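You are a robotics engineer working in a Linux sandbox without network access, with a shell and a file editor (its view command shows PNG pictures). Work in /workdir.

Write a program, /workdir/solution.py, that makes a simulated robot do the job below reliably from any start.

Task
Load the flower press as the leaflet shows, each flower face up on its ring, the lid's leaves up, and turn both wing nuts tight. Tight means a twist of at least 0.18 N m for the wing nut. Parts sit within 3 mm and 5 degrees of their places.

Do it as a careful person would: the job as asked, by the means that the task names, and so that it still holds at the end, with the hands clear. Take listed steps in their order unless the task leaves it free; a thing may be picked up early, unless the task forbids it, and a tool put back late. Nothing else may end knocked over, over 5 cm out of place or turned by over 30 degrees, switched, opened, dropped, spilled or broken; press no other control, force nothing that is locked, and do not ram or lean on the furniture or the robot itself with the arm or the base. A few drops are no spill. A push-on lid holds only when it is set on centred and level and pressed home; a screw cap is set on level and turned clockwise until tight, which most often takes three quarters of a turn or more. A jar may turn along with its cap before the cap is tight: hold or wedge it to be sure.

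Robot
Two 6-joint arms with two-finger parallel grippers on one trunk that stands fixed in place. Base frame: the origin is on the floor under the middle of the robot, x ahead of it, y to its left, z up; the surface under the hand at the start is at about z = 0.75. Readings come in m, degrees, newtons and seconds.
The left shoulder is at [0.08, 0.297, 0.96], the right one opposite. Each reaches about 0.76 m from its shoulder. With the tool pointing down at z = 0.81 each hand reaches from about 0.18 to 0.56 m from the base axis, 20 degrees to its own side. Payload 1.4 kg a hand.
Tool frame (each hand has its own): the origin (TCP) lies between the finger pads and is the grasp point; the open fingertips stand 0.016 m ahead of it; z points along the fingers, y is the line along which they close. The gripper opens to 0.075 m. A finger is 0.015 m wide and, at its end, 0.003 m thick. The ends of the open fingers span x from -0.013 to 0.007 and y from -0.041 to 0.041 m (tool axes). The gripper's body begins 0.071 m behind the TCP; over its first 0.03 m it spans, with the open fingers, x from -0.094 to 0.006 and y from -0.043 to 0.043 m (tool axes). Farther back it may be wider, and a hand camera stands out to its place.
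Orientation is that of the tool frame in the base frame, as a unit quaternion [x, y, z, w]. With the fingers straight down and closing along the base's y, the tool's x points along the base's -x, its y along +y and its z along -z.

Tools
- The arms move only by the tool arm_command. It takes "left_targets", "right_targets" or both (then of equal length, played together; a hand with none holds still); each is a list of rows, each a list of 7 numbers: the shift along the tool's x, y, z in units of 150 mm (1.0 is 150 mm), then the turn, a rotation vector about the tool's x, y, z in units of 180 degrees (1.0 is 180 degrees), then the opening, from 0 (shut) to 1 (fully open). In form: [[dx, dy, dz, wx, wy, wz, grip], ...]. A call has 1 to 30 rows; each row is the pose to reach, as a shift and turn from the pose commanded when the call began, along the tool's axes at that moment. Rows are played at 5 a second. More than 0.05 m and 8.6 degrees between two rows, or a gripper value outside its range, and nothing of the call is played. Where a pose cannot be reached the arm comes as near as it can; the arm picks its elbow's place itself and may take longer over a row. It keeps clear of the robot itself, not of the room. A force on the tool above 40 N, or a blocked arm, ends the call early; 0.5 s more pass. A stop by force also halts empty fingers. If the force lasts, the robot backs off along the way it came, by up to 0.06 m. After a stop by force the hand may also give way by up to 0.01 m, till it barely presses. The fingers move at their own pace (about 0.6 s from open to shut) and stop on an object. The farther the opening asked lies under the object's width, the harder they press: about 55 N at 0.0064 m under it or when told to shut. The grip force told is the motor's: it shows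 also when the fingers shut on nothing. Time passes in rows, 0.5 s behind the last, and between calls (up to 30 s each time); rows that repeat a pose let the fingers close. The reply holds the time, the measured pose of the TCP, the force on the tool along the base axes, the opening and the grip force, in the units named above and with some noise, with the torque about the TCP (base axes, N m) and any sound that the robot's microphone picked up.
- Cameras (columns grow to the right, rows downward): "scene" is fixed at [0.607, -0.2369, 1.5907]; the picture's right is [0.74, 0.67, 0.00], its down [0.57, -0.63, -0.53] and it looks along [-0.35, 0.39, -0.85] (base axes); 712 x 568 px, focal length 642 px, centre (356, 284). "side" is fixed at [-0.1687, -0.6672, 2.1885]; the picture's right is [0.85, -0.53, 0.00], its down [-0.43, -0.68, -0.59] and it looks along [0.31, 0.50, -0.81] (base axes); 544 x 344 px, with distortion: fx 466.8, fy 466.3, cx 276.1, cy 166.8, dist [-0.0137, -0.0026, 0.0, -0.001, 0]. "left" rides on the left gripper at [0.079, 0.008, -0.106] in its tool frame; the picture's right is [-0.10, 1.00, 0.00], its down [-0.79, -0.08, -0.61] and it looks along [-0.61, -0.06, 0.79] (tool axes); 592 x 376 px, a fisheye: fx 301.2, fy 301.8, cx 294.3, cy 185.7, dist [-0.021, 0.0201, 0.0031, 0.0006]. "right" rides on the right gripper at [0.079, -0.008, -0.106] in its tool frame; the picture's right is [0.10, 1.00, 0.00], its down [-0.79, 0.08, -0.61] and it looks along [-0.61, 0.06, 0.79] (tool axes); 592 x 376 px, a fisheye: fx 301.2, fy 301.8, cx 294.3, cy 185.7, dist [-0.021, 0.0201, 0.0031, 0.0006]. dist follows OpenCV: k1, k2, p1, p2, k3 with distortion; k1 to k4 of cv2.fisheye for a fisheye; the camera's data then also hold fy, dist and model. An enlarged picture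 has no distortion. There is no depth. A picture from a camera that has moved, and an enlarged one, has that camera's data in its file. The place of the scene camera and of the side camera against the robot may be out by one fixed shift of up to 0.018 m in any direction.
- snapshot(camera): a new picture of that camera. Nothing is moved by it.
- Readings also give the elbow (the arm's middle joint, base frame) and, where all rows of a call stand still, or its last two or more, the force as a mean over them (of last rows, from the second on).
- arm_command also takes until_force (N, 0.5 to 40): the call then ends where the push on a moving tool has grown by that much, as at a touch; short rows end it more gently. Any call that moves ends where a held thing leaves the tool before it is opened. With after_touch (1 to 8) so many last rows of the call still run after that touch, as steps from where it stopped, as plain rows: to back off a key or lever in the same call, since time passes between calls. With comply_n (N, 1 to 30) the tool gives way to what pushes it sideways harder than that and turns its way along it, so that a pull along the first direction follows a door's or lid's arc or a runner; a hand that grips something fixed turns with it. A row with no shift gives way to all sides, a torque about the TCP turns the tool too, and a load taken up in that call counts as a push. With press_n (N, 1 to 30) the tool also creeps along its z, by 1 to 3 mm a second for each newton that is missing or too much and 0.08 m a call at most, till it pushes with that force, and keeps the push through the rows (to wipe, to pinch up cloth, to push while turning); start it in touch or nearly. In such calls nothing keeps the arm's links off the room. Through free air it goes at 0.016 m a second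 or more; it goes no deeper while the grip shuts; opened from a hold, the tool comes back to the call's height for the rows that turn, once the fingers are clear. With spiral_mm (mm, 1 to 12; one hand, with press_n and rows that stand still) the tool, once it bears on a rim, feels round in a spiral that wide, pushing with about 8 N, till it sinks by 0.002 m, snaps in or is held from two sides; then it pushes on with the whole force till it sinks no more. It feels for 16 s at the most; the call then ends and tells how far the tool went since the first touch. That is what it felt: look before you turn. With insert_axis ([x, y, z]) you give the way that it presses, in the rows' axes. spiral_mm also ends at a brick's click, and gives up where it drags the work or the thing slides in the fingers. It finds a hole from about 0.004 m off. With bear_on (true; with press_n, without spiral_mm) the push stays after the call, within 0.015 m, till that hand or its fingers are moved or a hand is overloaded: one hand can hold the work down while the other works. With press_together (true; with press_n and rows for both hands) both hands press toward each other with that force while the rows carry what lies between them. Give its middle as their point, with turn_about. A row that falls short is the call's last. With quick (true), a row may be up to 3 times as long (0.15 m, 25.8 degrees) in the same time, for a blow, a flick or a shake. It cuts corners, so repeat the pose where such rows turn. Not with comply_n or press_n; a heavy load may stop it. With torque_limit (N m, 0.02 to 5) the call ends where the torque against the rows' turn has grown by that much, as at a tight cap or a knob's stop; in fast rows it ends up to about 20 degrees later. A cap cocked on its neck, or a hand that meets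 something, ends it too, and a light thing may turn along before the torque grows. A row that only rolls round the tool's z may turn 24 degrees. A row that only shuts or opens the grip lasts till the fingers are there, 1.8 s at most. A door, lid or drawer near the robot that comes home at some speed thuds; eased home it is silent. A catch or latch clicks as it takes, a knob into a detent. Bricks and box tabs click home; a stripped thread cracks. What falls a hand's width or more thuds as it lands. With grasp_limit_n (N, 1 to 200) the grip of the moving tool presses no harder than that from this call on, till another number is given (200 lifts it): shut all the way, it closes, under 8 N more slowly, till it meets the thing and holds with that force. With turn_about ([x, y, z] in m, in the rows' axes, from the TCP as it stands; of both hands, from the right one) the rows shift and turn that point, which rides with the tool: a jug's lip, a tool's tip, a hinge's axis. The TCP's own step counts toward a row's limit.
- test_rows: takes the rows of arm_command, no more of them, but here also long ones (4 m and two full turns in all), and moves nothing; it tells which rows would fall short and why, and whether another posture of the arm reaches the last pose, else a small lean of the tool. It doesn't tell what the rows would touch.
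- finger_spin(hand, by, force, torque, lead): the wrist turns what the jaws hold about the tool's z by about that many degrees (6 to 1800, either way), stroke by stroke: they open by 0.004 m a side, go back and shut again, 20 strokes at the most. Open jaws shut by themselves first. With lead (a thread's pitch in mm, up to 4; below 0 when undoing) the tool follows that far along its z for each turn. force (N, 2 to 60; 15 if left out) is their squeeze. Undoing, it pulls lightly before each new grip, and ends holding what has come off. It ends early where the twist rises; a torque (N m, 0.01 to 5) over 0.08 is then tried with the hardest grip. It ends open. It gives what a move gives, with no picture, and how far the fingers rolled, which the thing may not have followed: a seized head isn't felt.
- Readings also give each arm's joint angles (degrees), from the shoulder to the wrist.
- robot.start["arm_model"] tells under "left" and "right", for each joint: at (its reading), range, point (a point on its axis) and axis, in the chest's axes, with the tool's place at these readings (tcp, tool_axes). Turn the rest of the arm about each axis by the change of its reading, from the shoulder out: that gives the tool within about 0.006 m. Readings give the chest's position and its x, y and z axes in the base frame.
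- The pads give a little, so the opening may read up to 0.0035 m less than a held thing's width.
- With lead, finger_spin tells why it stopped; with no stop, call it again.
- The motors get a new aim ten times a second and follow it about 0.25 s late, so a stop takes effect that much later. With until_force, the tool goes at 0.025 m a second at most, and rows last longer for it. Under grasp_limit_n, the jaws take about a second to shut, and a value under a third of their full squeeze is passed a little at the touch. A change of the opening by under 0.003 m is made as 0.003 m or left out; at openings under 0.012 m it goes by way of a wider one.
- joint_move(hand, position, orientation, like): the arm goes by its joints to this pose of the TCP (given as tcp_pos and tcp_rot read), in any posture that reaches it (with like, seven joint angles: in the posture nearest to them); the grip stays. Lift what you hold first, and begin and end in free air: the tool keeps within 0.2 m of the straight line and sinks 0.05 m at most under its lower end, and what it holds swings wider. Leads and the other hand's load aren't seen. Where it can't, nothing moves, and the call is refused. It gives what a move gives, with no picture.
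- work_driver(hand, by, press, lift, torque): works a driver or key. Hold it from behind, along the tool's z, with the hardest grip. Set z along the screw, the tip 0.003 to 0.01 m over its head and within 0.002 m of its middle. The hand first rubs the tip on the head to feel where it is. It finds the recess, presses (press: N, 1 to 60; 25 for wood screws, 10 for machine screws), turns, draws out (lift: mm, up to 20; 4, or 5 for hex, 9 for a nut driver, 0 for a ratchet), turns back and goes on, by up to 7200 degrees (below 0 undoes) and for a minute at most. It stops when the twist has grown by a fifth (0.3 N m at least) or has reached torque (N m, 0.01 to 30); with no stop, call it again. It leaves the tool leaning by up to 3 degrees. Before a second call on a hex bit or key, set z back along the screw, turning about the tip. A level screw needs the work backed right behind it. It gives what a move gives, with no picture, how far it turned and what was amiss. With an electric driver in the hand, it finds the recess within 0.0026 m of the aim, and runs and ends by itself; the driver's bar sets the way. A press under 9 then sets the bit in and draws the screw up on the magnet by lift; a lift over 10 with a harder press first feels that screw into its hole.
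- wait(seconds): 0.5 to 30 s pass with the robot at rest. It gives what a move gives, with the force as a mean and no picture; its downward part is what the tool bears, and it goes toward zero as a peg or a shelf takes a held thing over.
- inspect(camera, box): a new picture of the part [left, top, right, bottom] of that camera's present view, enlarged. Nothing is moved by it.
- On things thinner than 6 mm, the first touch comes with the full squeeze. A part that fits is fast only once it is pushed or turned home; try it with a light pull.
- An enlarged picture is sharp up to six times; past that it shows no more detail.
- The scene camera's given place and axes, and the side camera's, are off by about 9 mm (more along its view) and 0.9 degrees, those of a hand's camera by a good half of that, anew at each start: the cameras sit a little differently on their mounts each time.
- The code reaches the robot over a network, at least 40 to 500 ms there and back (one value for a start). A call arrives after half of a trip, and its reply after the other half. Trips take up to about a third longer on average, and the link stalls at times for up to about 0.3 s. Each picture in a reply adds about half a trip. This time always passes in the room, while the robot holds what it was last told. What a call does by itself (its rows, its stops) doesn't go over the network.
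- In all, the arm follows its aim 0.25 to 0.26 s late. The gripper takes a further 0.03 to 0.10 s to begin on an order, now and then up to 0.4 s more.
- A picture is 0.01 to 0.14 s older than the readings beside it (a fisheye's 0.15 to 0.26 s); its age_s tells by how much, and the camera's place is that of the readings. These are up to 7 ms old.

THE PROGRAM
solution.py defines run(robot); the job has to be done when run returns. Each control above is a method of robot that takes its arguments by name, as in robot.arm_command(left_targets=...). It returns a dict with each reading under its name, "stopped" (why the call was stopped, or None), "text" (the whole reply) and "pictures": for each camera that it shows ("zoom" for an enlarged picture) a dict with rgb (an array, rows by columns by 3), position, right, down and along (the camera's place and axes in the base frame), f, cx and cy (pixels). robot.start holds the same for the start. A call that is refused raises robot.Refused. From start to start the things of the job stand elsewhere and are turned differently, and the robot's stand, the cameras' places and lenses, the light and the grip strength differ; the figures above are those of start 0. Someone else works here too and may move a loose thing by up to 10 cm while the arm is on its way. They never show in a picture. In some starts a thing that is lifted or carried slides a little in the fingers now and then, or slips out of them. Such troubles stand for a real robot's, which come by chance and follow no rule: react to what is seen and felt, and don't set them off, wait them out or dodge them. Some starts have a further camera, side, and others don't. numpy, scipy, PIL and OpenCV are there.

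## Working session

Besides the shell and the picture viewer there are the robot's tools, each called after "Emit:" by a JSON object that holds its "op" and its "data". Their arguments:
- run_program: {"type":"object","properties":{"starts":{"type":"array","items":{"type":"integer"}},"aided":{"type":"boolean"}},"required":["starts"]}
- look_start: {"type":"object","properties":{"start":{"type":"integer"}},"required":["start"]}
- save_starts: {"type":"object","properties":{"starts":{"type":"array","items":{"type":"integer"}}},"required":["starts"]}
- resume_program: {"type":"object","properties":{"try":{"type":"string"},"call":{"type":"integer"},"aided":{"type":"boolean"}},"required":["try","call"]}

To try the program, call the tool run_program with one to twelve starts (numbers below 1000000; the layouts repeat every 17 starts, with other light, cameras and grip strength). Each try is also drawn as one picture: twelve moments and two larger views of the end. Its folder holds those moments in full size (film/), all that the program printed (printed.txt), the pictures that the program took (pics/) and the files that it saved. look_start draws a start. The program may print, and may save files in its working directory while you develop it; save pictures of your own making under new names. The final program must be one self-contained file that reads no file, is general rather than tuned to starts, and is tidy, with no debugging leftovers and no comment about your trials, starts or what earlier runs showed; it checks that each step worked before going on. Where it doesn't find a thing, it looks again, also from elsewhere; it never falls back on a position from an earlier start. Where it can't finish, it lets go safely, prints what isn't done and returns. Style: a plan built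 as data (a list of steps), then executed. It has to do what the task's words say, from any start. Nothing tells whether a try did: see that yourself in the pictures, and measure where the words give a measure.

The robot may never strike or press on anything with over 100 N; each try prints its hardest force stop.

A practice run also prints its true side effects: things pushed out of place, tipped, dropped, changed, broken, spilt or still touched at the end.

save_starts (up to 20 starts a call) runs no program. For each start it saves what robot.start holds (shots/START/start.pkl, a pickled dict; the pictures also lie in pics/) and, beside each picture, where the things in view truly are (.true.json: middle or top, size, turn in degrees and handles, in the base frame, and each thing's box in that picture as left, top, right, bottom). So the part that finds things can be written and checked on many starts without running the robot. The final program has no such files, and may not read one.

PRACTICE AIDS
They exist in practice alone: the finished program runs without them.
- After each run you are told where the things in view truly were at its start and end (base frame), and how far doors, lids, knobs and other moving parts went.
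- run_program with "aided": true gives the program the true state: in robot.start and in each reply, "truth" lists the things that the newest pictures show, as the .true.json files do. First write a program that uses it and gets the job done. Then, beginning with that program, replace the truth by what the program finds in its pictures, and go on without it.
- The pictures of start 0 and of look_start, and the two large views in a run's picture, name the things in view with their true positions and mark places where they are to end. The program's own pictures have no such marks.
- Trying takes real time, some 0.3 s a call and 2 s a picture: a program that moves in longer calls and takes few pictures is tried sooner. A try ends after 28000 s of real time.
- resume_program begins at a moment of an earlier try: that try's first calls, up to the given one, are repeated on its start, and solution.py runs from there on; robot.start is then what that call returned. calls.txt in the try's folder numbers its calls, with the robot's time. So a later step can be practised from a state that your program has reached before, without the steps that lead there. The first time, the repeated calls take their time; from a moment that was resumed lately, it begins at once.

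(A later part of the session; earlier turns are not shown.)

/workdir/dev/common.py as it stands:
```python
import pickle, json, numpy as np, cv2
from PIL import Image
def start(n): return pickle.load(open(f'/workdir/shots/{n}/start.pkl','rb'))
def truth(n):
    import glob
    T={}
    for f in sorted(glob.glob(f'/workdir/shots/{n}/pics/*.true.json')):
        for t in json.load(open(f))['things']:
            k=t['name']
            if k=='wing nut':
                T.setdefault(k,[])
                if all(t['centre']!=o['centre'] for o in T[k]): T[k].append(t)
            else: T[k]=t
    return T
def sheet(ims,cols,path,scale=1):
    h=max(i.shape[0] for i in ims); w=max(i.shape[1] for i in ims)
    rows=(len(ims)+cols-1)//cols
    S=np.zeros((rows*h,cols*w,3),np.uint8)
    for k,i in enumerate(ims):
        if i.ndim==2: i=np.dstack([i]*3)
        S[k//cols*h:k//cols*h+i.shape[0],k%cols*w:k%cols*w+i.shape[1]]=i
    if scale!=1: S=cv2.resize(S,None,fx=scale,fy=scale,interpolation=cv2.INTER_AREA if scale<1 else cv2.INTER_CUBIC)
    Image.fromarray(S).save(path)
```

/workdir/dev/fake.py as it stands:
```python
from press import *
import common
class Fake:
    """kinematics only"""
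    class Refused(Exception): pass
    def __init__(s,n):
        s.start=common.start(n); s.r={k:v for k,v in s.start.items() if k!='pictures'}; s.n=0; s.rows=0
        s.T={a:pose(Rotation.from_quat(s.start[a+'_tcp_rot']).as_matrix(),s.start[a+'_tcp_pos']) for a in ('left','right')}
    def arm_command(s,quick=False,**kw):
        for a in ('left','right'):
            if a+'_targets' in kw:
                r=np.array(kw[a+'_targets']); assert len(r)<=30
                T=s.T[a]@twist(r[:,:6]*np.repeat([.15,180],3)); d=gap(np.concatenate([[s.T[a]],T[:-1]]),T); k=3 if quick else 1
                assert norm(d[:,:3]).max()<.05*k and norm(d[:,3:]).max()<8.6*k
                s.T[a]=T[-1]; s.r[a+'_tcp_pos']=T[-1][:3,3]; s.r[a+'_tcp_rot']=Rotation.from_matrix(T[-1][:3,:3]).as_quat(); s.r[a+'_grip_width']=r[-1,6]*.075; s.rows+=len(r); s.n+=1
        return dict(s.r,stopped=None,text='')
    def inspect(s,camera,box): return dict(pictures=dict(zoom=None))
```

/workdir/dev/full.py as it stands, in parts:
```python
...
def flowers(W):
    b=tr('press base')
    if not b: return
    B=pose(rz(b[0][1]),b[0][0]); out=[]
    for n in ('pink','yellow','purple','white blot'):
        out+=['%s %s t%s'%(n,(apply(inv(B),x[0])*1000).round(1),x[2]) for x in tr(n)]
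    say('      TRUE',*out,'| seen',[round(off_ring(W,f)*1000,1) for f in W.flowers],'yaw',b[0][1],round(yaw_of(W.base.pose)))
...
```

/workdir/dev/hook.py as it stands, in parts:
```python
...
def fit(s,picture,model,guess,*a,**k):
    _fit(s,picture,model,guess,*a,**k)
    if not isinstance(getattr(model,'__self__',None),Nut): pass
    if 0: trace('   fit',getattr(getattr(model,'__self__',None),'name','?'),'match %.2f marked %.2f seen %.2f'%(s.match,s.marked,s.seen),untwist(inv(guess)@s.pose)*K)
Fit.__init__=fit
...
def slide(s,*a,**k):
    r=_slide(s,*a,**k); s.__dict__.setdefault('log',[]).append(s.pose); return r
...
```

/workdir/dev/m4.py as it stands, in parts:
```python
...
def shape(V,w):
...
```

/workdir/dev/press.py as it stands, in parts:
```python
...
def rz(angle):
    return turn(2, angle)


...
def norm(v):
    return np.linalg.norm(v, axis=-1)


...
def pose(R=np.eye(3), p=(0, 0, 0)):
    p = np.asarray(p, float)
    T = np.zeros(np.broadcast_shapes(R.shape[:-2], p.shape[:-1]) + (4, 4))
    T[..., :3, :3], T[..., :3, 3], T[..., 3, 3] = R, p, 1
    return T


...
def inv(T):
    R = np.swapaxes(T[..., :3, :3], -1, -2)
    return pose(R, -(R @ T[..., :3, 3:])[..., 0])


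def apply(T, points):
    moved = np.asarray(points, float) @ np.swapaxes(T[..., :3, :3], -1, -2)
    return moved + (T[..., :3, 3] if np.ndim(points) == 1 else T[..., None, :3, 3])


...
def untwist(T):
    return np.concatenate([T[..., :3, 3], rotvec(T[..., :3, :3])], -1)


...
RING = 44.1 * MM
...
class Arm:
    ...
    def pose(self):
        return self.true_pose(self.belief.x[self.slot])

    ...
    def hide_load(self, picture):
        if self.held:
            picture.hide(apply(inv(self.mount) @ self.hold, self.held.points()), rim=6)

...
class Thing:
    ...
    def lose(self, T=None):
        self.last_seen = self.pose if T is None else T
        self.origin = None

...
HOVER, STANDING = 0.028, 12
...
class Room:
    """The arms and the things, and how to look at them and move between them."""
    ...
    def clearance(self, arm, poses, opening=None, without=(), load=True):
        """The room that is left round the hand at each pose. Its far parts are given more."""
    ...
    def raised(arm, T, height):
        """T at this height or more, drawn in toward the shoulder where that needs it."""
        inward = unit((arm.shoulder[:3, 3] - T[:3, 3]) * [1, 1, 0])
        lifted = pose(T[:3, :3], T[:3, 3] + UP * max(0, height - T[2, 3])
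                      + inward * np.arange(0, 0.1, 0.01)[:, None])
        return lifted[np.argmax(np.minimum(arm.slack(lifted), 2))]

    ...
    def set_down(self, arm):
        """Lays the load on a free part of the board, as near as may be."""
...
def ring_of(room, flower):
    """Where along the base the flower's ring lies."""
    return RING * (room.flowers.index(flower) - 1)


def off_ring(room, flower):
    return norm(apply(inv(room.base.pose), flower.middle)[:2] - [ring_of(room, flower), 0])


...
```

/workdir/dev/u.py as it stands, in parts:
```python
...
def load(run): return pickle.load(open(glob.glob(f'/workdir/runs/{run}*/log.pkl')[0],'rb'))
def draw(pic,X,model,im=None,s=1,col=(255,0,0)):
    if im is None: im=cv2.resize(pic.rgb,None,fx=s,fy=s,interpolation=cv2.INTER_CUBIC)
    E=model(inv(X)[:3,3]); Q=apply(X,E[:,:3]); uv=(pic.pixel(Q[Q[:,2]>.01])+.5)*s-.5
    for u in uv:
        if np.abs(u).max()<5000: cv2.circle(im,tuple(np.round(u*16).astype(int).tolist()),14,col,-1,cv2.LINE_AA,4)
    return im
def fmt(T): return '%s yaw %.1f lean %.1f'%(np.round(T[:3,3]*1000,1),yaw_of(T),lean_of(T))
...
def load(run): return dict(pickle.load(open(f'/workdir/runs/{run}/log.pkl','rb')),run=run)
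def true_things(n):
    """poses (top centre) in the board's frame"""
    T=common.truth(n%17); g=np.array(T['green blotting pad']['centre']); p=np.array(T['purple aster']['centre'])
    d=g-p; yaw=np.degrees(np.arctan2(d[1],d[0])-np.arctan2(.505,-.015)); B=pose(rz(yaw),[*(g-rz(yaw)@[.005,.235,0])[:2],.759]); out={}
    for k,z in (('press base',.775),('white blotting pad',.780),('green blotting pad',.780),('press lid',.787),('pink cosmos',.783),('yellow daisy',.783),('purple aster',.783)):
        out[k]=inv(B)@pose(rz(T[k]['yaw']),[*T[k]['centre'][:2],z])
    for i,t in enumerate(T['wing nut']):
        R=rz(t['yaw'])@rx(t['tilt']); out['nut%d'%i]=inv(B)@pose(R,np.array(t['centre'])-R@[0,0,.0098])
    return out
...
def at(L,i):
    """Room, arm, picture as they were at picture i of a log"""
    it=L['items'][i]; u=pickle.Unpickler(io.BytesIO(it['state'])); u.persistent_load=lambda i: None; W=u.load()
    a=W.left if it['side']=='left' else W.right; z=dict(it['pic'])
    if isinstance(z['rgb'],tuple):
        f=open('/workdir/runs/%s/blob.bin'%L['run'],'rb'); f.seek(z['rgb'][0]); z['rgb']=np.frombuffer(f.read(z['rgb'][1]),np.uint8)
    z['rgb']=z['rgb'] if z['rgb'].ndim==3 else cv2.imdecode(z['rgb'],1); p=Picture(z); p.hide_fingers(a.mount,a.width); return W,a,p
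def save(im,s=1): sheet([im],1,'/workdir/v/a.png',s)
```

```bash
cd /workdir && for n in 51 67; do echo == $n; grep -a -A200 'Done: stand the right' runs/033_start$n/report.txt | cut -c1-190 | sed 's/np.float64//g'; done
```

```text
== 51
t 497 c 247 Done: stand the right wing nut up. [16 min]
      nuts ['[445.1 158.3 759. ] yaw 149.2 lean 0.4', '[456.8  -5.6 759. ] yaw 52.1 lean 0.3'] [([0.456, -0.004, 0.769], 52.0, 0), ([0.444, 0.16, 0.769], -31.0, 0)]
t 510 c 250 Trouble (screw on the left wing nut): the wing nut is not where it was. [16 min]
      t 574 wind l 210 w 33.0 33.0 f 21 [0.11 0.14 0.02] [ 0.6 -2.2  3.2] 
      off 1 [79.5 -0.2 30.4] yaw 29.6 lean 0.6 [(0.816, -52.0)] [(0.795, 0)]
      t 585 wind l 80 w 12.8 12.5 f 16 [0.05 0.04 0.09] [ 1.4 -2.6  0. ] 
      off 3 [79.9 -1.  30.2] yaw -47.4 lean 0.4 [(0.816, -129.0)] [(0.795, 0)]
      t 598 wind l 188 w 12.8 12.5 f 15 [-0.01 -0.03  0.06] [ 0.9 -1.1  0.8] 
      off 4 [79.8 -1.  29.6] yaw 128.6 lean 0.2 [(0.815, 47.0)] [(0.795, 0)]
      t 612 wind l 184 w 12.2 12.2 f 17 [-0.03  0.04  0.09] [ 2.1 -1.2 -0.3] 
      off 4 [80.2 -0.8 29. ] yaw -52.2 lean 0.3 [(0.815, -134.0)] [(0.795, 0)]
      t 624 wind l 183 w 12.8 12.5 f 16 [0.01 0.02 0.06] [ 1.6 -0.5  0.3] 
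      off 4 [79.8 -0.3 28.4] yaw 128.7 lean 0.6 [(0.814, 47.0)] [(0.795, 0)]
      t 637 wind l 179 w 12.5 12.2 f 16 [-0.07 -0.02  0.02] [ 0.4  1.4 -0.6] 
      off 4 [80.4 -0.5 27.9] yaw -46.7 lean 0.6 [(0.814, -129.0)] [(0.795, 0)]
      t 650 wind l 184 w 12.5 12.2 f 16 [0.02 0.02 0.01] [ 0.8 -1.1  1.7] 
      off 3 [80.7 -0.4 27.4] yaw 132.8 lean 0.3 [(0.813, 51.0)] [(0.795, 0)]
      t 664 wind l 183 w 12.5 12.2 f 16 [0.01 0.03 0.02] [-0.3  0.7  1.9] 
      off 4 [81.  -0.2 26.9] yaw -45.9 lean 0.7 [(0.813, -128.0)] [(0.795, 0)]
      t 677 wind l 185 w 12.8 12.5 f 16 [-0.03  0.06  0.06] [ 0.5 -1.7 -0.1] 
      off 5 [81.1  0.  26.4] yaw 134.1 lean 0.6 [(0.812, 52.0)] [(0.795, 0)]
t 682 c 329 Done: screw on the left wing nut. [27 min]
      t 737 wind r 220 w 33.0 33.0 f 22 [-0.13  0.26  0.05] [3.  1.8 1.4] 
      off 0 [-78.1  -1.3  31.1] yaw -72.6 lean 0.6 [(0.816, -153.0), (0.812, 52.0)] [(0.795, 0)]
      t 746 wind r 85 w 12.8 12.8 f 17 [-0.06 -0.02  0.06] [0.3 0.5 1.2] 
      off 2 [-77.3   0.7  30.9] yaw 24.6 lean 0.4 [(0.816, 124.0), (0.812, 52.0)] [(0.795, 0)]
      t 758 wind r 182 w 12.8 12.8 f 24 [-0.01 -0.02  0.04] [-1.4 -1.6  0.8] 
      off 3 [-77.7   1.9  30.5] yaw -154.4 lean 0.9 [(0.815, -56.0), (0.812, 51.0)] [(0.795, 0)]
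      t 771 wind r 183 w 12.8 12.5 f 23 [-0.05 -0.01  0.07] [0.5 0.1 1.6] 
      off 1 [-77.4   2.8  29.8] yaw 24.1 lean 0.8 [(0.815, 124.0), (0.812, 51.0)] [(0.795, 0)]
      t 784 wind r 181 w 13.1 13.1 f 25 [-0.08  0.06  0.08] [ 2.1  3.1 -0.1] 
      off 2 [-77.2   3.9  29.2] yaw -155.2 lean 0.7 [(0.814, -55.0), (0.812, 51.0)] [(0.795, 0)]
      t 799 wind r 182 w 13.1 13.1 f 24 [ 0.02 -0.11  0.08] [ 0.8 -0.2  1.5] 
      off 1 [-77.7   4.   28.6] yaw 24.4 lean 0.9 [(0.814, 124.0), (0.812, 51.0)] [(0.795, 0)]
      t 812 wind r 181 w 12.8 12.5 f 16 [-0.04  0.    0.05] [ 1.1 -0.4  3.3] 
      off 3 [-77.6   4.   28. ] yaw -154.2 lean 0.8 [(0.813, -54.0), (0.812, 51.0)] [(0.795, 0)]
      t 824 wind r 183 w 12.8 12.8 f 24 [-0.08  0.03  0.03] [ 2.2  1.  -0.3] 
      off 3 [-77.6   5.   27.6] yaw 26.3 lean 0.9 [(0.813, 125.0), (0.812, 51.0)] [(0.795, 0)]
      t 840 wind r 183 w 13.1 12.8 f 22 [-0.05 -0.03  0.05] [ 2.  -1.3  2.7] 
      off 3 [-77.8   5.   27.1] yaw -153.9 lean 0.7 [(0.812, -54.0), (0.812, 51.0)] [(0.795, 0)]
      t 853 wind r 183 w 12.8 12.8 f 23 [-0.03 -0.03  0.04] [ 0.6 -0.5  2.3] 
      off 3 [-77.9   5.3  26.7] yaw 26.5 lean 0.7 [(0.812, 125.0), (0.812, 51.0)] [(0.795, 0)]
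t 859 c 416 Done: screw on the right wing nut. [42 min]
      t 871 wind r 183 w 12.8 12.5 f 17 [-0.04  0.03  0.01] [ 1.2 -1.   1.5] 
      off 4 [-77.9   5.4  26.2] yaw -153.1 lean 0.7 [(0.811, -54.0), (0.812, 51.0)] [(0.795, 0)]
      t 887 wind r 184 w 12.8 12.5 f 23 [0.02 0.03 0.04] [ 0.5 -0.5  2.3] 
      off 3 [-78.2   5.7  25.7] yaw 26.3 lean 0.6 [(0.811, 125.0), (0.812, 51.0)] [(0.795, 0)]
      t 903 wind r 183 w 13.1 13.1 f 25 [ 0.01 -0.06  0.08] [ 0.3 -0.7 -0.1] 
      off 2 [-78.    6.   25.1] yaw -154.0 lean 0.6 [(0.81, -54.0), (0.812, 51.0)] [(0.795, 0)]
      t 919 wind r 183 w 13.1 13.1 f 24 [-0.04  0.    0.08] [1.1 0.3 1.6] 
      off 10 [-78.4   7.5  24.7] yaw 33.6 lean 0.9 [(0.81, 132.0), (0.812, 50.0)] [(0.795, 1)]
      t 930 wind r 190 w 12.8 12.5 f 20 [ 0.03 -0.11  0.11] [-0.4  1.1  1.9] stopped in row 4 (right hand): the torque grew by the amount asked; th
      off 10 [-79.6   6.3  24.6] yaw 33.0 lean 1.2 [(0.81, 132.0), (0.812, 50.0)] [(0.795, 1)]
t 939 c 450 Trouble (turn both wing nuts tight): the base is not where it was. [51 min]
      off -46 [-75.3   0.4  24.9] yaw 36.4 lean 0.4 [(0.81, 133.0), (0.812, 51.0)] [(0.795, 1)]
      off 0 [-74.8   0.7  25. ] yaw -143.4 lean 1.0 [(0.81, 133.0), (0.812, 51.0)] [(0.795, 1)]
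      t 976 wind r 192 w 13.1 12.5 f 23 [ 0.04 -0.06  0.11] [0.2 0.9 2. ] stopped in row 4 (right hand): the torque grew by the amount asked; th
      off 10 [-75.8   0.2  24.9] yaw -144.0 lean 1.3 [(0.81, 133.0), (0.812, 51.0)] [(0.795, 1)]
      off 51 [80.5  1.4 26. ] yaw -46.1 lean 0.5 [(0.81, 133.0), (0.812, 51.0)] [(0.795, 1)]
      off 0 [81.6  0.6 26.2] yaw 134.3 lean 0.3 [(0.81, 133.0), (0.812, 51.0)] [(0.795, 1)]
      t 1017 wind l 179 w 12.5 12.5 f 15 [0.08 0.15 0.19] [ 1.2 -1.7  0.2] 
      off 10 [82.2  0.8 25.7] yaw -34.6 lean 0.5 [(0.81, 133.0), (0.812, -118.0)] [(0.795, 0)]
      t 1035 wind l 190 w 12.5 12.5 f 18 [0.15 0.11 0.19] [0.3 0.4 2.3] 
      off 10 [82.2  0.8 25.1] yaw 146.0 lean 0.6 [(0.81, 133.0), (0.811, 63.0)] [(0.795, 0)]
      t 1052 wind l 191 w 12.8 12.5 f 19 [ 0.   -0.07 -0.06] [-1.   0.1  0. ] stopped in row 29 (left hand): the torque grew by the amount asked; th
      off 7 [82.2  0.7 24.7] yaw -16.0 lean 0.7 [(0.81, 133.0), (0.811, -99.0)] [(0.795, 1)]
      t 1064 wind l 209 w 12.8 12.5 f 16 [-0.06 -0.05  0.01] [ 0.9 -0.1  1.5] stopped in row 4 (left hand): the torque grew by the amount asked; the
      off 9 [82.  -0.4 24.7] yaw -21.4 lean 0.5 [(0.81, 132.0), (0.811, -105.0)] [(0.795, 0)]
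      off -48 [-76.9   1.7  25.7] yaw 36.2 lean 0.5 [(0.81, 132.0), (0.811, -104.0)] [(0.795, 0)]
      off 1 [-76.2   1.5  25.4] yaw -143.3 lean 0.8 [(0.81, 132.0), (0.811, -104.0)] [(0.795, 0)]
      t 1099 wind r 191 w 12.8 12.5 f 23 [-0.1  -0.11  0.09] [0.6 2.8 1.3] stopped in row 4 (right hand): the torque grew by the amount asked; th
      off 9 [-76.8   1.7  25.3] yaw -143.9 lean 1.2 [(0.81, 132.0), (0.811, -105.0)] [(0.795, 0)]
t 1101 c 527 Done: turn both wing nuts tight. [75 min]
t 1116 c 533 Done: take the hands clear. [76 min]
== 67
t 594 c 248 Done: stand the right wing nut up. [18 min]
      nuts ['[455.4  91.9 759.1] yaw 157.0 lean 0.4', '[243.4 -14.9 759. ] yaw 4.8 lean 0.2'] [([0.455, 0.092, 0.769], -23.0, 0), ([0.244, -0.014, 0.769], -175.0, 0)]
      t 652 wind l 225 w 33.1 33.1 f 21 [0.15 0.18 0.07] [ 2.9 -1.7  0.4] 
      off 1 [-79.8   0.6  30.8] yaw 24.0 lean 0.9 [(0.816, -57.0)] [(0.795, 0)]
      t 663 wind l 86 w 12.9 12.5 f 18 [ 0.04 -0.03  0.05] [ 0.6 -0.6  0.3] 
      off 3 [-79.8   1.2  30.9] yaw -59.8 lean 0.4 [(0.816, -140.0)] [(0.795, 0)]
      t 677 wind l 182 w 12.5 12.1 f 16 [-0.07  0.    0.05] [ 0.6 -1.5  0.3] 
      off 5 [-79.7   1.4  30.3] yaw 122.4 lean 0.8 [(0.815, 42.0)] [(0.795, 0)]
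      t 691 wind l 185 w 12.1 12.1 f 18 [0.03 0.07 0.05] [ 0.4 -0.4  2.2] 
      off 3 [-79.9   1.6  29.8] yaw -58.8 lean 0.9 [(0.815, -139.0)] [(0.795, 0)]
      t 705 wind l 183 w 12.5 12.1 f 15 [0.02 0.01 0.02] [ 0.3 -0.5  0.7] 
      off 5 [-79.6   1.8  29.2] yaw 122.4 lean 0.9 [(0.814, 42.0)] [(0.795, 0)]
      t 718 wind l 185 w 12.1 12.1 f 18 [-0.04  0.    0.05] [0.  0.3 0.9] 
      off 3 [-79.7   1.3  28.7] yaw -58.6 lean 1.0 [(0.814, -139.0)] [(0.795, 0)]
      t 733 wind l 184 w 12.5 12.5 f 18 [0.03 0.06 0.06] [ 1.4 -1.7  1. ] 
      off 4 [-79.4   1.1  28.2] yaw 122.1 lean 1.0 [(0.813, 41.0)] [(0.795, 0)]
      t 746 wind l 184 w 12.5 12.1 f 16 [ 0.   -0.02  0.05] [ 1.3 -0.8  1.7] 
      off 5 [-79.7   1.3  27.7] yaw -57.9 lean 1.0 [(0.813, -139.0)] [(0.795, 0)]
      t 760 wind l 184 w 12.1 12.1 f 18 [0.07 0.02 0.02] [-0.8 -1.1  4.4] 
      off 4 [-79.6   1.5  27.1] yaw 121.6 lean 1.0 [(0.812, 41.0)] [(0.795, 0)]
      t 774 wind l 184 w 12.1 12.1 f 19 [0.06 0.   0.02] [ 0.4 -1.   1.3] 
      off 3 [-79.4   1.4  26.6] yaw -59.0 lean 0.8 [(0.812, -140.0)] [(0.795, 0)]
t 780 c 328 Done: screw on the left wing nut. [31 min]
      t 839 wind r 225 w 33.1 33.1 f 21 [-0.06  0.03  0.01] [1.3 1.6 2.2] 
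t 843 c 359 Trouble (screw on the right wing nut): the wing nut is not seen on its stud. [35 min]
t 934 c 394 Trouble (screw on the right wing nut): the fingers have missed the wing nut. [38 min]
t 959 c 404 Trouble (screw on the right wing nut): the fingers have missed the wing nut. [38 min]
      t 1048 wind r 225 w 33.1 33.1 f 22 [-0.01 -0.03  0.03] [0.4 0.7 1.1] 
      off -0 [77.4 -3.  31.1] yaw 98.7 lean 0.0 [(0.812, -139.0), (0.816, 19.0)] [(0.795, 0)]
      t 1060 wind r 84 w 12.9 12.9 f 26 [ 0.   -0.04  0.08] [0.6 0.1 0.9] 
      off 1 [77.6 -1.8 30.6] yaw 15.1 lean 0.1 [(0.812, -140.0), (0.816, -64.0)] [(0.795, 0)]
      t 1076 wind r 181 w 12.5 12.5 f 24 [-0.04  0.04  0.07] [1.7 1.1 1.4] 
      off 4 [77.9 -1.7 30.1] yaw -161.8 lean 0.5 [(0.812, -139.0), (0.816, 117.0)] [(0.795, 0)]
      t 1090 wind r 184 w 12.5 12.1 f 15 [ 0.02 -0.06  0.07] [0.7 1.4 0.7] 
      off 5 [77.9 -1.8 29.6] yaw 19.2 lean 0.8 [(0.812, -139.0), (0.815, -61.0)] [(0.795, 0)]
      t 1104 wind r 185 w 12.9 12.5 f 21 [0.   0.09 0.06] [2.6 0.1 4.2] 
      off 3 [78.1 -2.2 29.2] yaw -162.6 lean 1.0 [(0.812, -140.0), (0.815, 117.0)] [(0.795, 0)]
      t 1118 wind r 183 w 12.9 12.5 f 22 [ 0.04 -0.01  0.04] [-1.2  0.8  1.8] 
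      off 1 [78.1 -1.8 28.6] yaw 15.8 lean 0.7 [(0.812, -140.0), (0.814, -63.0)] [(0.795, 0)]
      t 1131 wind r 182 w 12.5 12.5 f 18 [-0.03 -0.01  0.06] [ 2.2  1.8 -0.1] 
      off 3 [78.  -2.3 28. ] yaw -163.1 lean 0.7 [(0.812, -140.0), (0.814, 118.0)] [(0.795, 0)]
      t 1145 wind r 183 w 12.5 12.5 f 18 [-0.03  0.03  0.06] [ 2.2 -0.1  1.2] 
      off 3 [77.9 -2.3 27.5] yaw 18.0 lean 0.5 [(0.812, -140.0), (0.813, -61.0)] [(0.795, 0)]
      t 1158 wind r 184 w 12.5 12.1 f 16 [-0.07  0.    0.07] [3.5 1.6 0.1] 
      off 5 [78.2 -2.5 27. ] yaw -160.8 lean 0.8 [(0.812, -140.0), (0.813, 119.0)] [(0.795, 0)]
      t 1172 wind r 185 w 12.9 12.5 f 26 [-0.03 -0.02  0.06] [ 0.6  0.  -0.7] 
      off 1 [78.4 -2.4 26.5] yaw -164.8 lean 0.6 [(0.812, -140.0), (0.812, -64.0)] [(0.795, 0)]
t 1178 c 502 Done: screw on the right wing nut. [52 min]
      t 1189 wind r 181 w 12.9 12.5 f 23 [0.01 0.   0.05] [0.9 0.5 0.3] 
      off 4 [78.4 -2.6 25.9] yaw 18.3 lean 0.3 [(0.812, -140.0), (0.812, 120.0)] [(0.795, 0)]
      t 1206 wind r 184 w 12.5 12.1 f 16 [-0.03 -0.09  0.04] [ 0.4 -0.7  3.1] 
      off 6 [78.2 -2.9 25.4] yaw -159.3 lean 0.2 [(0.812, -140.0), (0.811, -58.0)] [(0.795, 0)]
      t 1223 wind r 187 w 12.9 12.5 f 17 [-0.04  0.07  0.02] [2.5 0.4 0.6] 
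      off 7 [78.4 -2.9 25. ] yaw 21.7 lean 0.5 [(0.812, -140.0), (0.811, 121.0)] [(0.795, 0)]
      t 1240 wind r 187 w 12.5 12.1 f 21 [-0.09  0.1   0.12] [3.  2.7 0.1] 
      off 9 [78.6 -3.2 24.6] yaw -156.9 lean 1.0 [(0.812, -140.0), (0.81, -57.0)] [(0.795, 0)]
      t 1259 wind r 189 w 12.5 12.1 f 22 [-0.08  0.13  0.1 ] [-1.2 -0.4 -0.2] stopped in row 27 (right hand): the torque grew by the amount asked; t
      off 11 [80.2 -4.7 24.2] yaw 60.3 lean 0.4 [(0.812, -141.0), (0.81, 161.0)] [(0.795, 1)]
      t 1271 wind r 226 w 12.9 12.5 f 27 [ 0.12 -0.17  0.11] [ 0.2 -0.3  1.4] stopped in row 4 (right hand): the torque grew by the amount asked; th
      off 10 [80.8 -4.9 24.2] yaw 60.8 lean 0.3 [(0.812, -141.0), (0.81, 161.0)] [(0.795, 1)]
      off 40 [-78.9  -1.4  26.7] yaw 120.2 lean 1.2 [(0.812, -140.0), (0.81, 163.0)] [(0.795, 1)]
      off 0 [-78.8  -1.5  26.9] yaw -59.5 lean 0.6 [(0.812, -140.0), (0.81, 163.0)] [(0.795, 1)]
      t 1310 wind l 183 w 12.9 12.5 f 20 [0.09 0.   0.02] [ 1.7 -0.6 -0.1] 
      off 8 [-79.8  -0.2  26.4] yaw 124.9 lean 0.9 [(0.811, 44.0), (0.81, 163.0)] [(0.795, 1)]
      t 1330 wind l 188 w 12.5 12.1 f 16 [0.02 0.13 0.06] [ 0.5 -0.7 -0.2] 
      off 8 [-79.7  -0.1  25.9] yaw -54.8 lean 0.9 [(0.811, -136.0), (0.81, 163.0)] [(0.795, 0)]
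      t 1348 wind l 188 w 12.5 12.5 f 25 [0.15 0.28 0.29] [ 0.7 -1.  -1.2] stopped in row 23 (left hand): the torque grew by the amount asked; th
      off 11 [-79.6  -1.1  25.5] yaw -176.8 lean 1.2 [(0.811, 103.0), (0.81, 163.0)] [(0.794, 0)]
      t 1364 wind l 66 w 12.5 12.5 f 21 [0.07 0.23 0.24] [ 1.9 -1.   0. ] stopped in row 4 (left hand): the torque grew by the amount asked; the
      off 11 [-79.4  -0.9  25.5] yaw -177.0 lean 1.4 [(0.811, 103.0), (0.81, 163.0)] [(0.794, 0)]
      off -16 [80.3 -0.8 24.7] yaw -116.2 lean 0.9 [(0.811, 103.0), (0.81, 163.0)] [(0.794, 0)]
      off -1 [81.4  0.3 25. ] yaw -117.4 lean 0.5 [(0.811, 103.0), (0.81, 163.0)] [(0.794, 0)]
      t 1409 wind r 228 w 12.9 12.9 f 25 [ 0.2  -0.14  0.22] [-0.2 -0.4 -0.2] stopped in row 4 (right hand): the torque grew by the amount asked; th
      off 11 [80.7 -1.  25. ] yaw -117.3 lean 0.4 [(0.811, 103.0), (0.81, 162.0)] [(0.794, 0)]
t 1411 c 599 Done: turn both wing nuts tight. [80 min]
t 1426 c 605 Done: take the hands clear. [80 min]
```

```bash
cd /workdir && cat > dev/t28.py <<'E'
"""true and seen places of the flowers against the base, at each picture"""
from u import *
import hook,sys
for run in sys.argv[1:]:
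    run,*rng=run.split(':'); L=load(run.replace('_','_start')); print('==',run)
    for i,it in enumerate(L['items']):
        if rng and not int(rng[0])<=i<=int(rng[1]): continue
        u=pickle.Unpickler(io.BytesIO(it['state'])); u.persistent_load=lambda i: None; W=u.load()
        if W.base.cover is not W.white or not it['truth']: continue
        T={x['name']:x for x in it['truth']}
        if 'press base' not in T: continue
        b=T['press base']; B=pose(rz(b['yaw']),b['centre']); out=[]
        for n,x in (('pink cosmos',-RING),('yellow daisy',0),('purple aster',RING),('white blotting pad',0)):
            if n in T and norm(apply(inv(B),T[n]['centre']))<.11: out.append('%s %s t%s'%(n[:4],((apply(inv(B),T[n]['centre'])-[x,0,0])*1000).round(0).astype(int),T[n].get('tilt')))
        a=W.left if it['side']=='left' else W.right
        print(i,'c',it['call'],it['side'][0],it['tag'],a.held and a.held.name[:4],b['centre'][:2],b['yaw'],*out,'| bel',[((apply(inv(W.base.pose),f.middle)[:2]-[ring_of(W,f),0])*1000).round(1).tolist() for f in W.flowers if f.known and W.base.known and off_ring(W,f)<.05])
E
cd dev; python t28.py 033_62; grep -a -n "" ../runs/033_start62/report.txt | cut -c1-120
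```

```text
== 033_62
19 c 62 l confirm None [0.343, 0.004] -90.0 whit [ 0  0 -7] t0 | bel []
20 c 65 r confirm None [0.343, 0.004] -90.0 whit [ 0  0 -7] t0 | bel []
21 c 71 r confirm pink [0.343, 0.004] -90.0 pink [-2 -1 27] t0 whit [ 0  0 -7] t0 | bel []
22 c 77 r confirm None [0.343, 0.004] -90.0 pink [ 0 -3 -2] t0 whit [ 0  1 -7] t0 | bel [[-0.0, -0.0]]
23 c 80 l confirm None [0.343, 0.004] -90.0 pink [ 0 -3 -2] t0 whit [ 0  1 -7] t0 | bel [[0.5, -3.3]]
24 c 86 l confirm pink [0.343, 0.004] -90.0 pink [ 2  1 27] t0 whit [ 0  0 -7] t0 | bel []
25 c 90 l confirm None [0.343, 0.004] -90.0 pink [-1  1 -2] t0 whit [ 0  0 -7] t0 | bel [[0.0, 0.0]]
26 c 93 r confirm None [0.343, 0.004] -90.0 pink [-1  1 -2] t0 whit [ 0  0 -7] t0 | bel [[-0.8, 0.1]]
27 c 99 r confirm yell [0.343, 0.004] -90.0 pink [-1  1 -2] t0 yell [-1  1 27] t2 whit [ 0  0 -7] t0 | bel [[-0.8, 0.1]]
28 c 104 r confirm None [0.344, 0.005] -90.0 pink [-1  1 -2] t0 yell [-1 -1 -2] t0 whit [ 0  1 -7] t0 | bel [[-0.8, 0.1], [-0.0, -0.0]]
29 c 106 r confirm None [0.344, 0.005] -90.0 pink [-1  1 -2] t0 yell [-1 -1 -2] t0 whit [ 0  1 -7] t0 | bel [[-0.8, 0.1], [-0.2, -1.6]]
30 c 112 r confirm purp [0.344, 0.005] -90.0 pink [-1  1 -2] t0 yell [-1 -1 -2] t0 purp [-1 -1 28] t1 whit [ 0  1 -7] t0 | bel [[-0.8, 0.1], [-0.2, -1.6]]
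31 c 116 r confirm None [0.345, 0.005] -90.0 pink [-1  1 -2] t0 yell [-1 -1 -2] t0 purp [-2 -2 -2] t0 whit [-1  1 -7] t0 | bel [[-0.8, 0.1], [-0.1, -1.6], [0.0, -0.0]]
32 c 119 l confirm None [0.345, 0.005] -90.0 pink [-1  1 -2] t0 yell [-1 -1 -2] t0 purp [-2 -2 -2] t0 whit [-1  1 -7] t0 | bel [[-0.8, 0.1], [-0.1, -1.7], [-1.4, -1.7]]
33 c 125 l confirm purp [0.345, 0.005] -90.0 pink [-2  1 -2] t0 yell [-2 -2 -2] t0 purp [ 0  0 26] t0 whit [-1  0 -7] t0 | bel [[-0.8, 0.1], [-0.1, -1.7]]
34 c 129 l confirm None [0.345, 0.005] -90.0 pink [-2  1 -2] t0 yell [-2 -2 -2] t0 purp [ 1  0 -2] t0 whit [-1  0 -7] t0 | bel [[-0.8, 0.0], [-0.1, -1.7], [0.0, 0.0]]
35 c 131 l confirm None [0.345, 0.005] -90.0 pink [-2  1 -2] t0 yell [-2 -2 -2] t0 purp [ 1  0 -2] t0 whit [-1  0 -7] t0 | bel [[-0.9, -0.1], [-0.1, -1.7], [-1.2, -0.1]]
36 c 137 l confirm yell [0.345, 0.006] -90.0 pink [-1  0 -2] t0 yell [ 2  1 26] t0 purp [ 1  0 -2] t0 whit [ 0  0 -7] t0 | bel [[-0.9, -0.1], [-1.2, -0.1]]
37 c 143 l confirm None [0.345, 0.006] -90.0 pink [-1  0 -2] t0 yell [ 2  0 -2] t0 purp [ 1  0 -2] t0 whit [ 0  0 -7] t0 | bel [[-0.8, -0.1], [0.0, 0.0], [-1.1, -0.2]]
38 c 146 r confirm None [0.345, 0.006] -90.0 pink [-1  0 -2] t0 yell [ 2  0 -2] t0 purp [ 1  0 -2] t0 whit [ 0  0 -7] t0 | bel [[-0.8, -0.1], [-0.0, -0.2], [-1.0, -0.2]]
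39 c 151 l confirm None [0.345, 0.006] -90.0 pink [-1  0 -2] t0 yell [ 2  0 -2] t0 purp [ 1  0 -2] t0 whit [ 0  0 -7] t0 | bel [[-0.0, 0.3], [2.2, -0.0], [1.2, -0.1]]
40 c 157 l confirm yell [0.345, 0.006] -90.0 pink [-2  0 -2] t0 yell [ 3  1 27] t0 purp [ 1 -1 -2] t0 whit [-1  0 -7] t0 | bel [[-0.0, 0.3], [1.2, -0.1]]
41 c 161 l scan yell [0.345, 0.006] -90.0 pink [-2  0 -2] t0 yell [44 -7 94] t10 purp [ 1 -1 -2] t0 whit [-1  0 -7] t0 | bel []
42 c 163 l scan yell [0.345, 0.006] -90.0 pink [-2  0 -2] t0 yell [43 -9 93] t10 purp [ 1 -1 -2] t0 whit [-1  0 -7] t0 | bel [[0.3, 1.6], [1.5, 1.2]]
43 c 166 r scan None [0.345, 0.006] -90.0 pink [-2  0 -2] t0 purp [ 1 -1 -2] t0 whit [-1  0 -7] t0 | bel [[0.1, 1.7], [1.3, 1.3]]
44 c 169 l scan yell [0.345, 0.006] -90.0 pink [-2  0 -2] t0 purp [ 1 -1 -2] t0 whit [-1  0 -7] t0 | bel [[0.3, 1.5], [1.6, 1.1]]
45 c 171 l confirm yell [0.345, 0.006] -90.0 pink [-2  0 -2] t0 yell [-66 -18   0] t9 purp [ 1 -1 -2] t0 whit [-1  0 -7] t0 | bel [[0.3, 1.6], [1.6, 1.2]]
46 c 179 l scan None [0.345, 0.006] -90.0 pink [-2  0 -2] t0 yell [-66 -18   0] t9 purp [ 1 -1 -2] t0 whit [-1  0 -7] t0 | bel [[0.3, 1.6], [1.6, 1.2]]
47 c 181 l confirm None [0.345, 0.006] -90.0 pink [-2  0 -2] t0 yell [-66 -18   0] t9 purp [ 1 -1 -2] t0 whit [-1  0 -7] t0 | bel [[0.1, 1.5], [1.4, 1.1]]
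48 c 190 l scan None [0.345, 0.006] -90.0 pink [-3  0 -2] t0 yell [-69 -21  -1] t15 purp [ 1  0 -2] t0 whit [ 0  0 -7] t0 | bel [[0.1, 1.5], [1.4, 1.1]]
49 c 192 l confirm None [0.345, 0.006] -90.0 pink [-3  0 -2] t0 yell [-69 -21  -1] t15 purp [ 1  0 -2] t0 whit [ 0  0 -7] t0 | bel [[0.3, 1.3], [1.6, 0.9]]
1:t 81 c 27 Done: find all the parts. [3 min]
2:t 110 c 41 Done: set the press within reach of both hands. [4 min]
3:t 116 c 44 Done: find the front of the press. [4 min]
4:t 146 c 62 Done: put on the white pad, rings up. [5 min]
5:t 196 c 90 Done: lay the pink flower on its ring. [6 min]
6:t 221 c 104 Done: lay the yellow flower on its ring. [7 min]
7:t 264 c 129 Done: lay the purple flower on its ring. [8 min]
8:t 292 c 146 Trouble (check all three flowers): a flower has strayed from its ring. [9 min]
9:t 311 c 157 Trouble (check all three flowers): the base is not where it was. [10 min]
10:t 344 c 171 Trouble (check all three flowers): the yellow flower does not sit well in the fingers. [11 min]
11:t 373 c 186 Trouble (check all three flowers): the yellow flower has slipped out of the fingers. [12 min]
12:t 394 c 197 Trouble (check all three flowers): the fingers have missed the yellow flower. [13 min]
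13:GAVE UP check all three flowers
```

```bash
cd /workdir && grep -a -A75 '^pic 38 ' runs/033_start62/trace.txt | cut -c1-220
```

```text
pic 38 call 146 t 291.7 right confirm check_flowers creep [-0.06  0.86 -0.51  0.02  0.13 -0.01]
   fit base match 0.90 marked 0.78 seen 1.00 [-2.43  0.54  1.97  0.31 -0.23  0.17]
   surprise 16.9 
   surprise 0.0 
   surprise 0.0 
   surprise 0.0 
t 292 c 146 Trouble (check all three flowers): a flower has strayed from its ring. [9 min]
pic 39 call 151 t 301.8 left confirm take creep [ 0.11 -0.03  0.24  0.1  -0.05 -0.02]
   surprise 0.0 
   settle (0.0015,) [[-0.5, 0.0, -0.6]] [ 0.06 -0.01 -0.02] F [-0.6  2.2  0.4]
pic 40 call 157 t 311.0 left confirm lay_flower creep [ 0.41 -0.09  0.1  -0.03 -0.18 -0.07]
   load yellow flower w 29.7 [ 0.21 -0.45  0.   -0.   -0.    0.  ]
   fit base match 0.51 marked 1.00 seen 0.80 [-1.45 -2.47 -1.46 -0.07  0.17 -1.4 ]
t 311 c 157 Trouble (check all three flowers): the base is not where it was. [10 min]
pic 41 call 161 t 319.2 left scan locate creep [-0.18  0.29  0.49 -0.03 -0.03 -0.08]
   fit board match 0.99 marked 1.00 seen 0.31 [-1.48 -0.02  0.05 -0.06  0.07 -0.13]
   surprise 3.7 
   fit lid match 0.00 marked 0.00 seen 0.00 [ 0.  0.  0. -0. -0.  0.]
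   fit green pad match 0.81 marked 1.00 seen 0.08 [ 0.38  0.2  -0.18 -0.06  0.04 -0.6 ]
   fit base match 0.96 marked 0.77 seen 0.99 [ 1.4  -1.13  0.55  0.86  0.05 -1.84]
   surprise 1.7 
pic 42 call 163 t 322.7 left scan locate creep [-0.35  0.18  0.72  0.06  0.07  0.04]
   fit board match 0.99 marked 1.00 seen 0.31 [-0.64  3.04  0.46 -0.09  0.12 -0.11]
   surprise 1.7 
   fit lid match 0.00 marked 0.00 seen 0.00 [ 0.  0.  0.  0. -0.  0.]
   fit green pad match 1.00 marked 1.00 seen 0.10 [ 0.41 -0.3  -0.55  0.02 -0.01 -0.03]
   fit base match 0.94 marked 0.70 seen 0.98 [ 0.36 -0.    0.09  0.79  0.07  0.  ]
   surprise 0.9 
pic 43 call 166 t 331.0 right scan locate creep [-0.16  0.34 -0.18  0.    0.14 -0.07]
   fit board match 1.00 marked 1.00 seen 0.37 [ 0.5  -0.84 -1.79 -0.36  0.21  0.18]
   surprise 9.2 
   fit lid match 0.00 marked 0.00 seen 0.00 [0. 0. 0. 0. 0. 0.]
   fit green pad match 0.00 marked 0.00 seen 0.00 [ 0.  0.  0.  0. -0. -0.]
   fit base match 0.98 marked 0.90 seen 0.89 [-0.32 -0.05  1.79  0.2  -0.53  0.04]
   surprise 2.5 
pic 44 call 169 t 338.4 left scan locate creep [-0.49  0.78  0.45  0.06  0.01 -0.02]
   fit board match 0.99 marked 1.00 seen 0.35 [-0.77  2.78 -0.21 -0.23  0.27 -0.16]
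   surprise 3.1 
   fit lid match 1.00 marked 1.00 seen 0.27 [ 0.02  0.12 -0.17 -0.04  0.27 -0.01]
   fit green pad match 1.00 marked 1.00 seen 0.50 [-0.17 -1.09 -0.09 -0.    0.03  0.26]
   surprise 2.2 
   fit base match 0.89 marked 1.00 seen 0.81 [-0.15 -0.   -0.37  0.7   0.19 -0.11]
   surprise 1.1 
   surprise 0.0 
   call 170 heard: thud
pic 45 call 171 t 343.5 left confirm take creep [-0.89 -0.07  0.43  0.06  0.01 -0.08]
t 344 c 171 Trouble (check all three flowers): the yellow flower does not sit well in the fingers. [11 min]
pic 46 call 179 t 356.3 left scan locate creep [ 0.02  0.08  0.46  0.08 -0.02 -0.02]
   fit board match 1.00 marked 1.00 seen 0.27 [ 0.08 -0.05  0.51 -0.09 -0.04 -0.11]
   surprise 1.1 
   fit lid match 0.79 marked 1.00 seen 0.08 [ 3.02 -2.97 -0.02 -0.01  0.02 -0.18]
   fit green pad match 0.00 marked 0.00 seen 0.00 [0. 0. 0. 0. 0. 0.]
   fit base match 0.81 marked 0.97 seen 0.98 [ 1.6   0.91  2.81  0.56  0.13 -0.07]
   surprise 12.7 
   surprise 0.0 
pic 47 call 181 t 360.4 left confirm take creep [ 0.34  0.    0.13  0.03 -0.05  0.05]
   surprise 0.0 
   settle (0.0015,) [[-0.6, 0.4, -0.9]] [-0.1   0.05  0.05] F [0.2 0.2 0.3]
t 373 c 186 Trouble (check all three flowers): the yellow flower has slipped out of the fingers. [12 min]
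pic 48 call 190 t 379.2 left scan locate creep [-0.4   0.65  0.15  0.07  0.06  0.05]
   fit board match 0.99 marked 1.00 seen 0.35 [ 0.36  0.64 -1.11  0.05 -0.18  0.15]
   surprise 3.2 
   fit lid match 1.00 marked 1.00 seen 0.19 [-1.62 -0.61 -0.24  0.01  0.08  0.34]
   fit green pad match 0.91 marked 1.00 seen 0.42 [-1.32 -0.5  -0.39  0.04 -0.04  0.  ]
   surprise 4.1 
   fit base match 0.96 marked 0.97 seen 0.91 [-0.75  0.63  1.69 -0.33  0.43 -0.01]
   surprise 7.8 
   surprise 0.0 
pic 49 call 192 t 384.0 left confirm take creep [ 0.38 -0.11  0.12  0.06 -0.15 -0.14]
   surprise 0.0 
   settle (0.0015,) [[0.3, -0.0, 0.3]] [ 0.05 -0.24  0.22] F [-0.8  1.1  0.8]
t 394 c 197 Trouble (check all three flowers): the fingers have missed the yellow flower. [13 min]
GAVE UP check all three flowers
```

```bash
cd /workdir/dev && cat > t29.py <<'E'
"""pictures with the believed base drawn in (red) and its fit (green)"""
from u import *
import hook,sys
ims=[]; cache={}
for s in sys.argv[1:]:
    run,i=s.split(':'); i=int(i); run=run.replace('_','_start')
    if run not in cache: cache={run:load(run)}
    L=cache[run]; W,a,p=at(L,i); it=L['items'][i]; im=p.rgb.copy()
    if W.base.known:
        if a.held: a.hide_load(p)
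        im=draw(p,inv(a.camera)@W.base.pose,W.base.edges)
        f=W.fit(a,p,W.base); im=draw(p,f.pose,W.base.edges,im,col=(0,255,0)); print(s,it['tag'],'match %.2f marked %.2f seen %.2f'%(f.match,f.marked,f.seen),untwist(inv(inv(a.camera)@W.base.pose)@f.pose)*hook.K)
        im[p.hidden>0]=im[p.hidden>0]*.7
    ims.append(cv2.resize(im,(592,round(592*im.shape[0]/im.shape[1]))))
sheet(ims,3 if len(ims)>4 else 2,'/workdir/v/a.png',0.75 if len(ims)>4 else 1)
E
python t29.py 033_62:37 033_62:38 033_62:40 033_62:45
```

```text
033_62:37 confirm match 0.85 marked 0.76 seen 0.87 [-1.08  2.13  1.36 -0.09 -0.06  0.14]
033_62:38 confirm match 0.90 marked 0.78 seen 1.00 [-2.43  0.54  1.97  0.31 -0.23  0.17]
033_62:40 confirm match 0.51 marked 1.00 seen 0.80 [-1.45 -2.47 -1.46 -0.07  0.17 -1.4 ]
033_62:45 confirm match 1.00 marked 1.00 seen 0.09 [ 3.01  2.48 -0.23 -0.01 -0.03  0.56]
```

View /workdir/v/a.png

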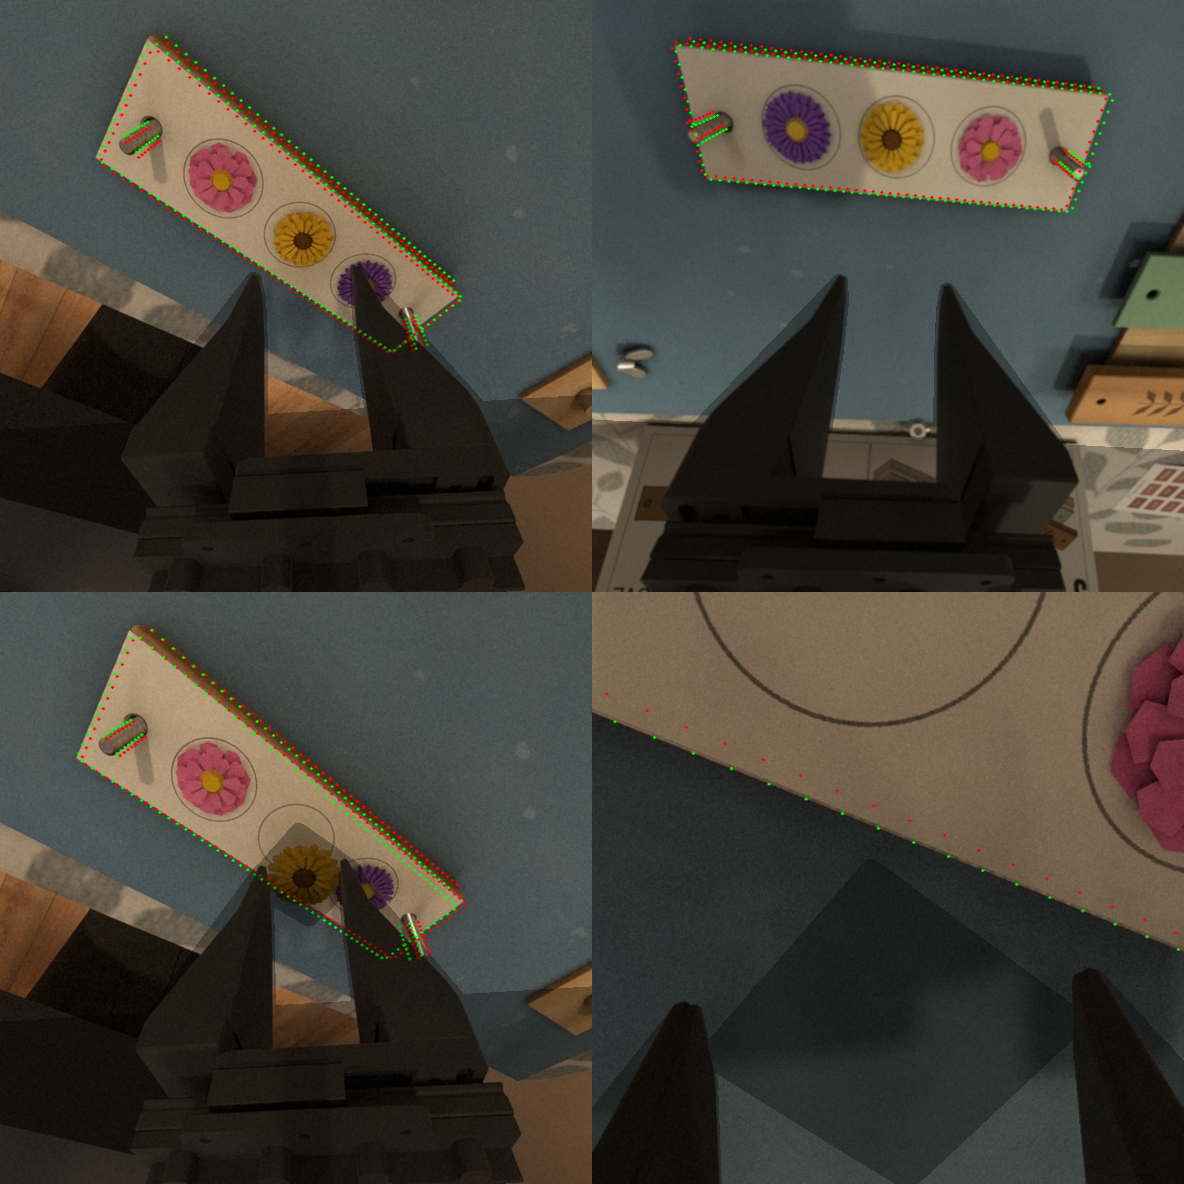

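```bash
cd /workdir/dev && sed -n 156,162p ../runs/033_start62/calls.txt | cut -c1-250; cat > t30.py <<'E'
from u import *
import hook,traceback
from fake import Fake
L=load('033_start62'); W,a,p=at(L,40)
R=Fake(0); W.robot=R
for x in W.arms:
    x.robot=R; x.command=x.reading; R.T[x.side]=x.reading; R.r[x.side+'_tcp_pos']=x.reading[:3,3]; R.r[x.side+'_tcp_rot']=Rotation.from_matrix(x.reading[:3,:3]).as_quat()
W.base.lose()
_t=Room.travel
def travel(s,arm,T): print('travel',fmt(arm.pose),'->',fmt(T),s.clearance(arm,np.array([arm.pose,T]))); _t(s,arm,T)
Room.travel=travel
a.slide(W.raised(a,a.pose,min(a.pose[2,3]+HOVER,.87)))
try: W.set_down(a)
except Exception: traceback.print_exc()
E
python t30.py; rm -f trace.txt blob.bin
```

```text
156 311.0 s arm_command
157 311.4 s inspect
158 313.4 s arm_command
159 315.5 s arm_command
160 319.2 s arm_command
161 319.5 s inspect
162 322.7 s arm_commandTraceback (most recent call last):
  File "/workdir/dev/t30.py", line 12, in <module>
    a.slide(W.raised(a,a.pose,min(a.pose[2,3]+HOVER,.87)))
    ~~~~~~~^^^^^^^^^^^^^^^^^^^^^^^^^^^^^^^^^^^^^^^^^^^^^^^
  File "/workdir/dev/hook.py", line 52, in slide
    r=_slide(s,*a,**k); s.__dict__.setdefault('log',[]).append(s.pose); return r
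  File "/workdir/dev/press.py", line 676, in slide
    return self.follow(rows if len(rows) > 4 else between(self.pose, T, 5)[1:], **options)
           ~~~~~~~~~~~^^^^^^^^^^^^^^^^^^^^^^^^^^^^^^^^^^^^^^^^^^^^^^^^^^^^^^^^^^^^^^^^^^^^
  File "/workdir/dev/press.py", line 658, in follow
    return self.send(np.array(commands), **options)
           ~~~~~~~~~^^^^^^^^^^^^^^^^^^^^^^^^^^^^^^^
  File "/workdir/dev/press.py", line 641, in send
    raise Setback(f"the {thing.name} has slipped out of the fingers")
press.Setback: the yellow flower has slipped out of the fingers
```

```bash
cd /workdir/dev && sed -i 's/x.robot=R; x.command/x.opening=x.width; x.robot=R; x.command/' t30.py && python t30.py; rm -f trace.txt blob.bin
```

```text
travel [348.1   5.3 855.9] yaw 44.8 lean 178.8 -> [331.4  18.  786.7] yaw 44.8 lean 179.3 [0.06 0.  ]Traceback (most recent call last):
  File "/workdir/dev/t30.py", line 13, in <module>
    try: W.set_down(a)
         ~~~~~~~~~~^^^
  File "/workdir/dev/press.py", line 1434, in set_down
    self.travel(arm, shift(z=0.012) @ tools[best])
    ~~~~~~~~~~~^^^^^^^^^^^^^^^^^^^^^^^^^^^^^^^^^^^
  File "/workdir/dev/t30.py", line 10, in travel
    def travel(s,arm,T): print('travel',fmt(arm.pose),'->',fmt(T),s.clearance(arm,np.array([arm.pose,T]))); _t(s,arm,T)
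                                                                                                            ~~^^^^^^^^^
  File "/workdir/dev/press.py", line 1020, in travel
    raise Setback(f"the {arm.side} arm has no clear way")
press.Setback: the left arm has no clear way
```

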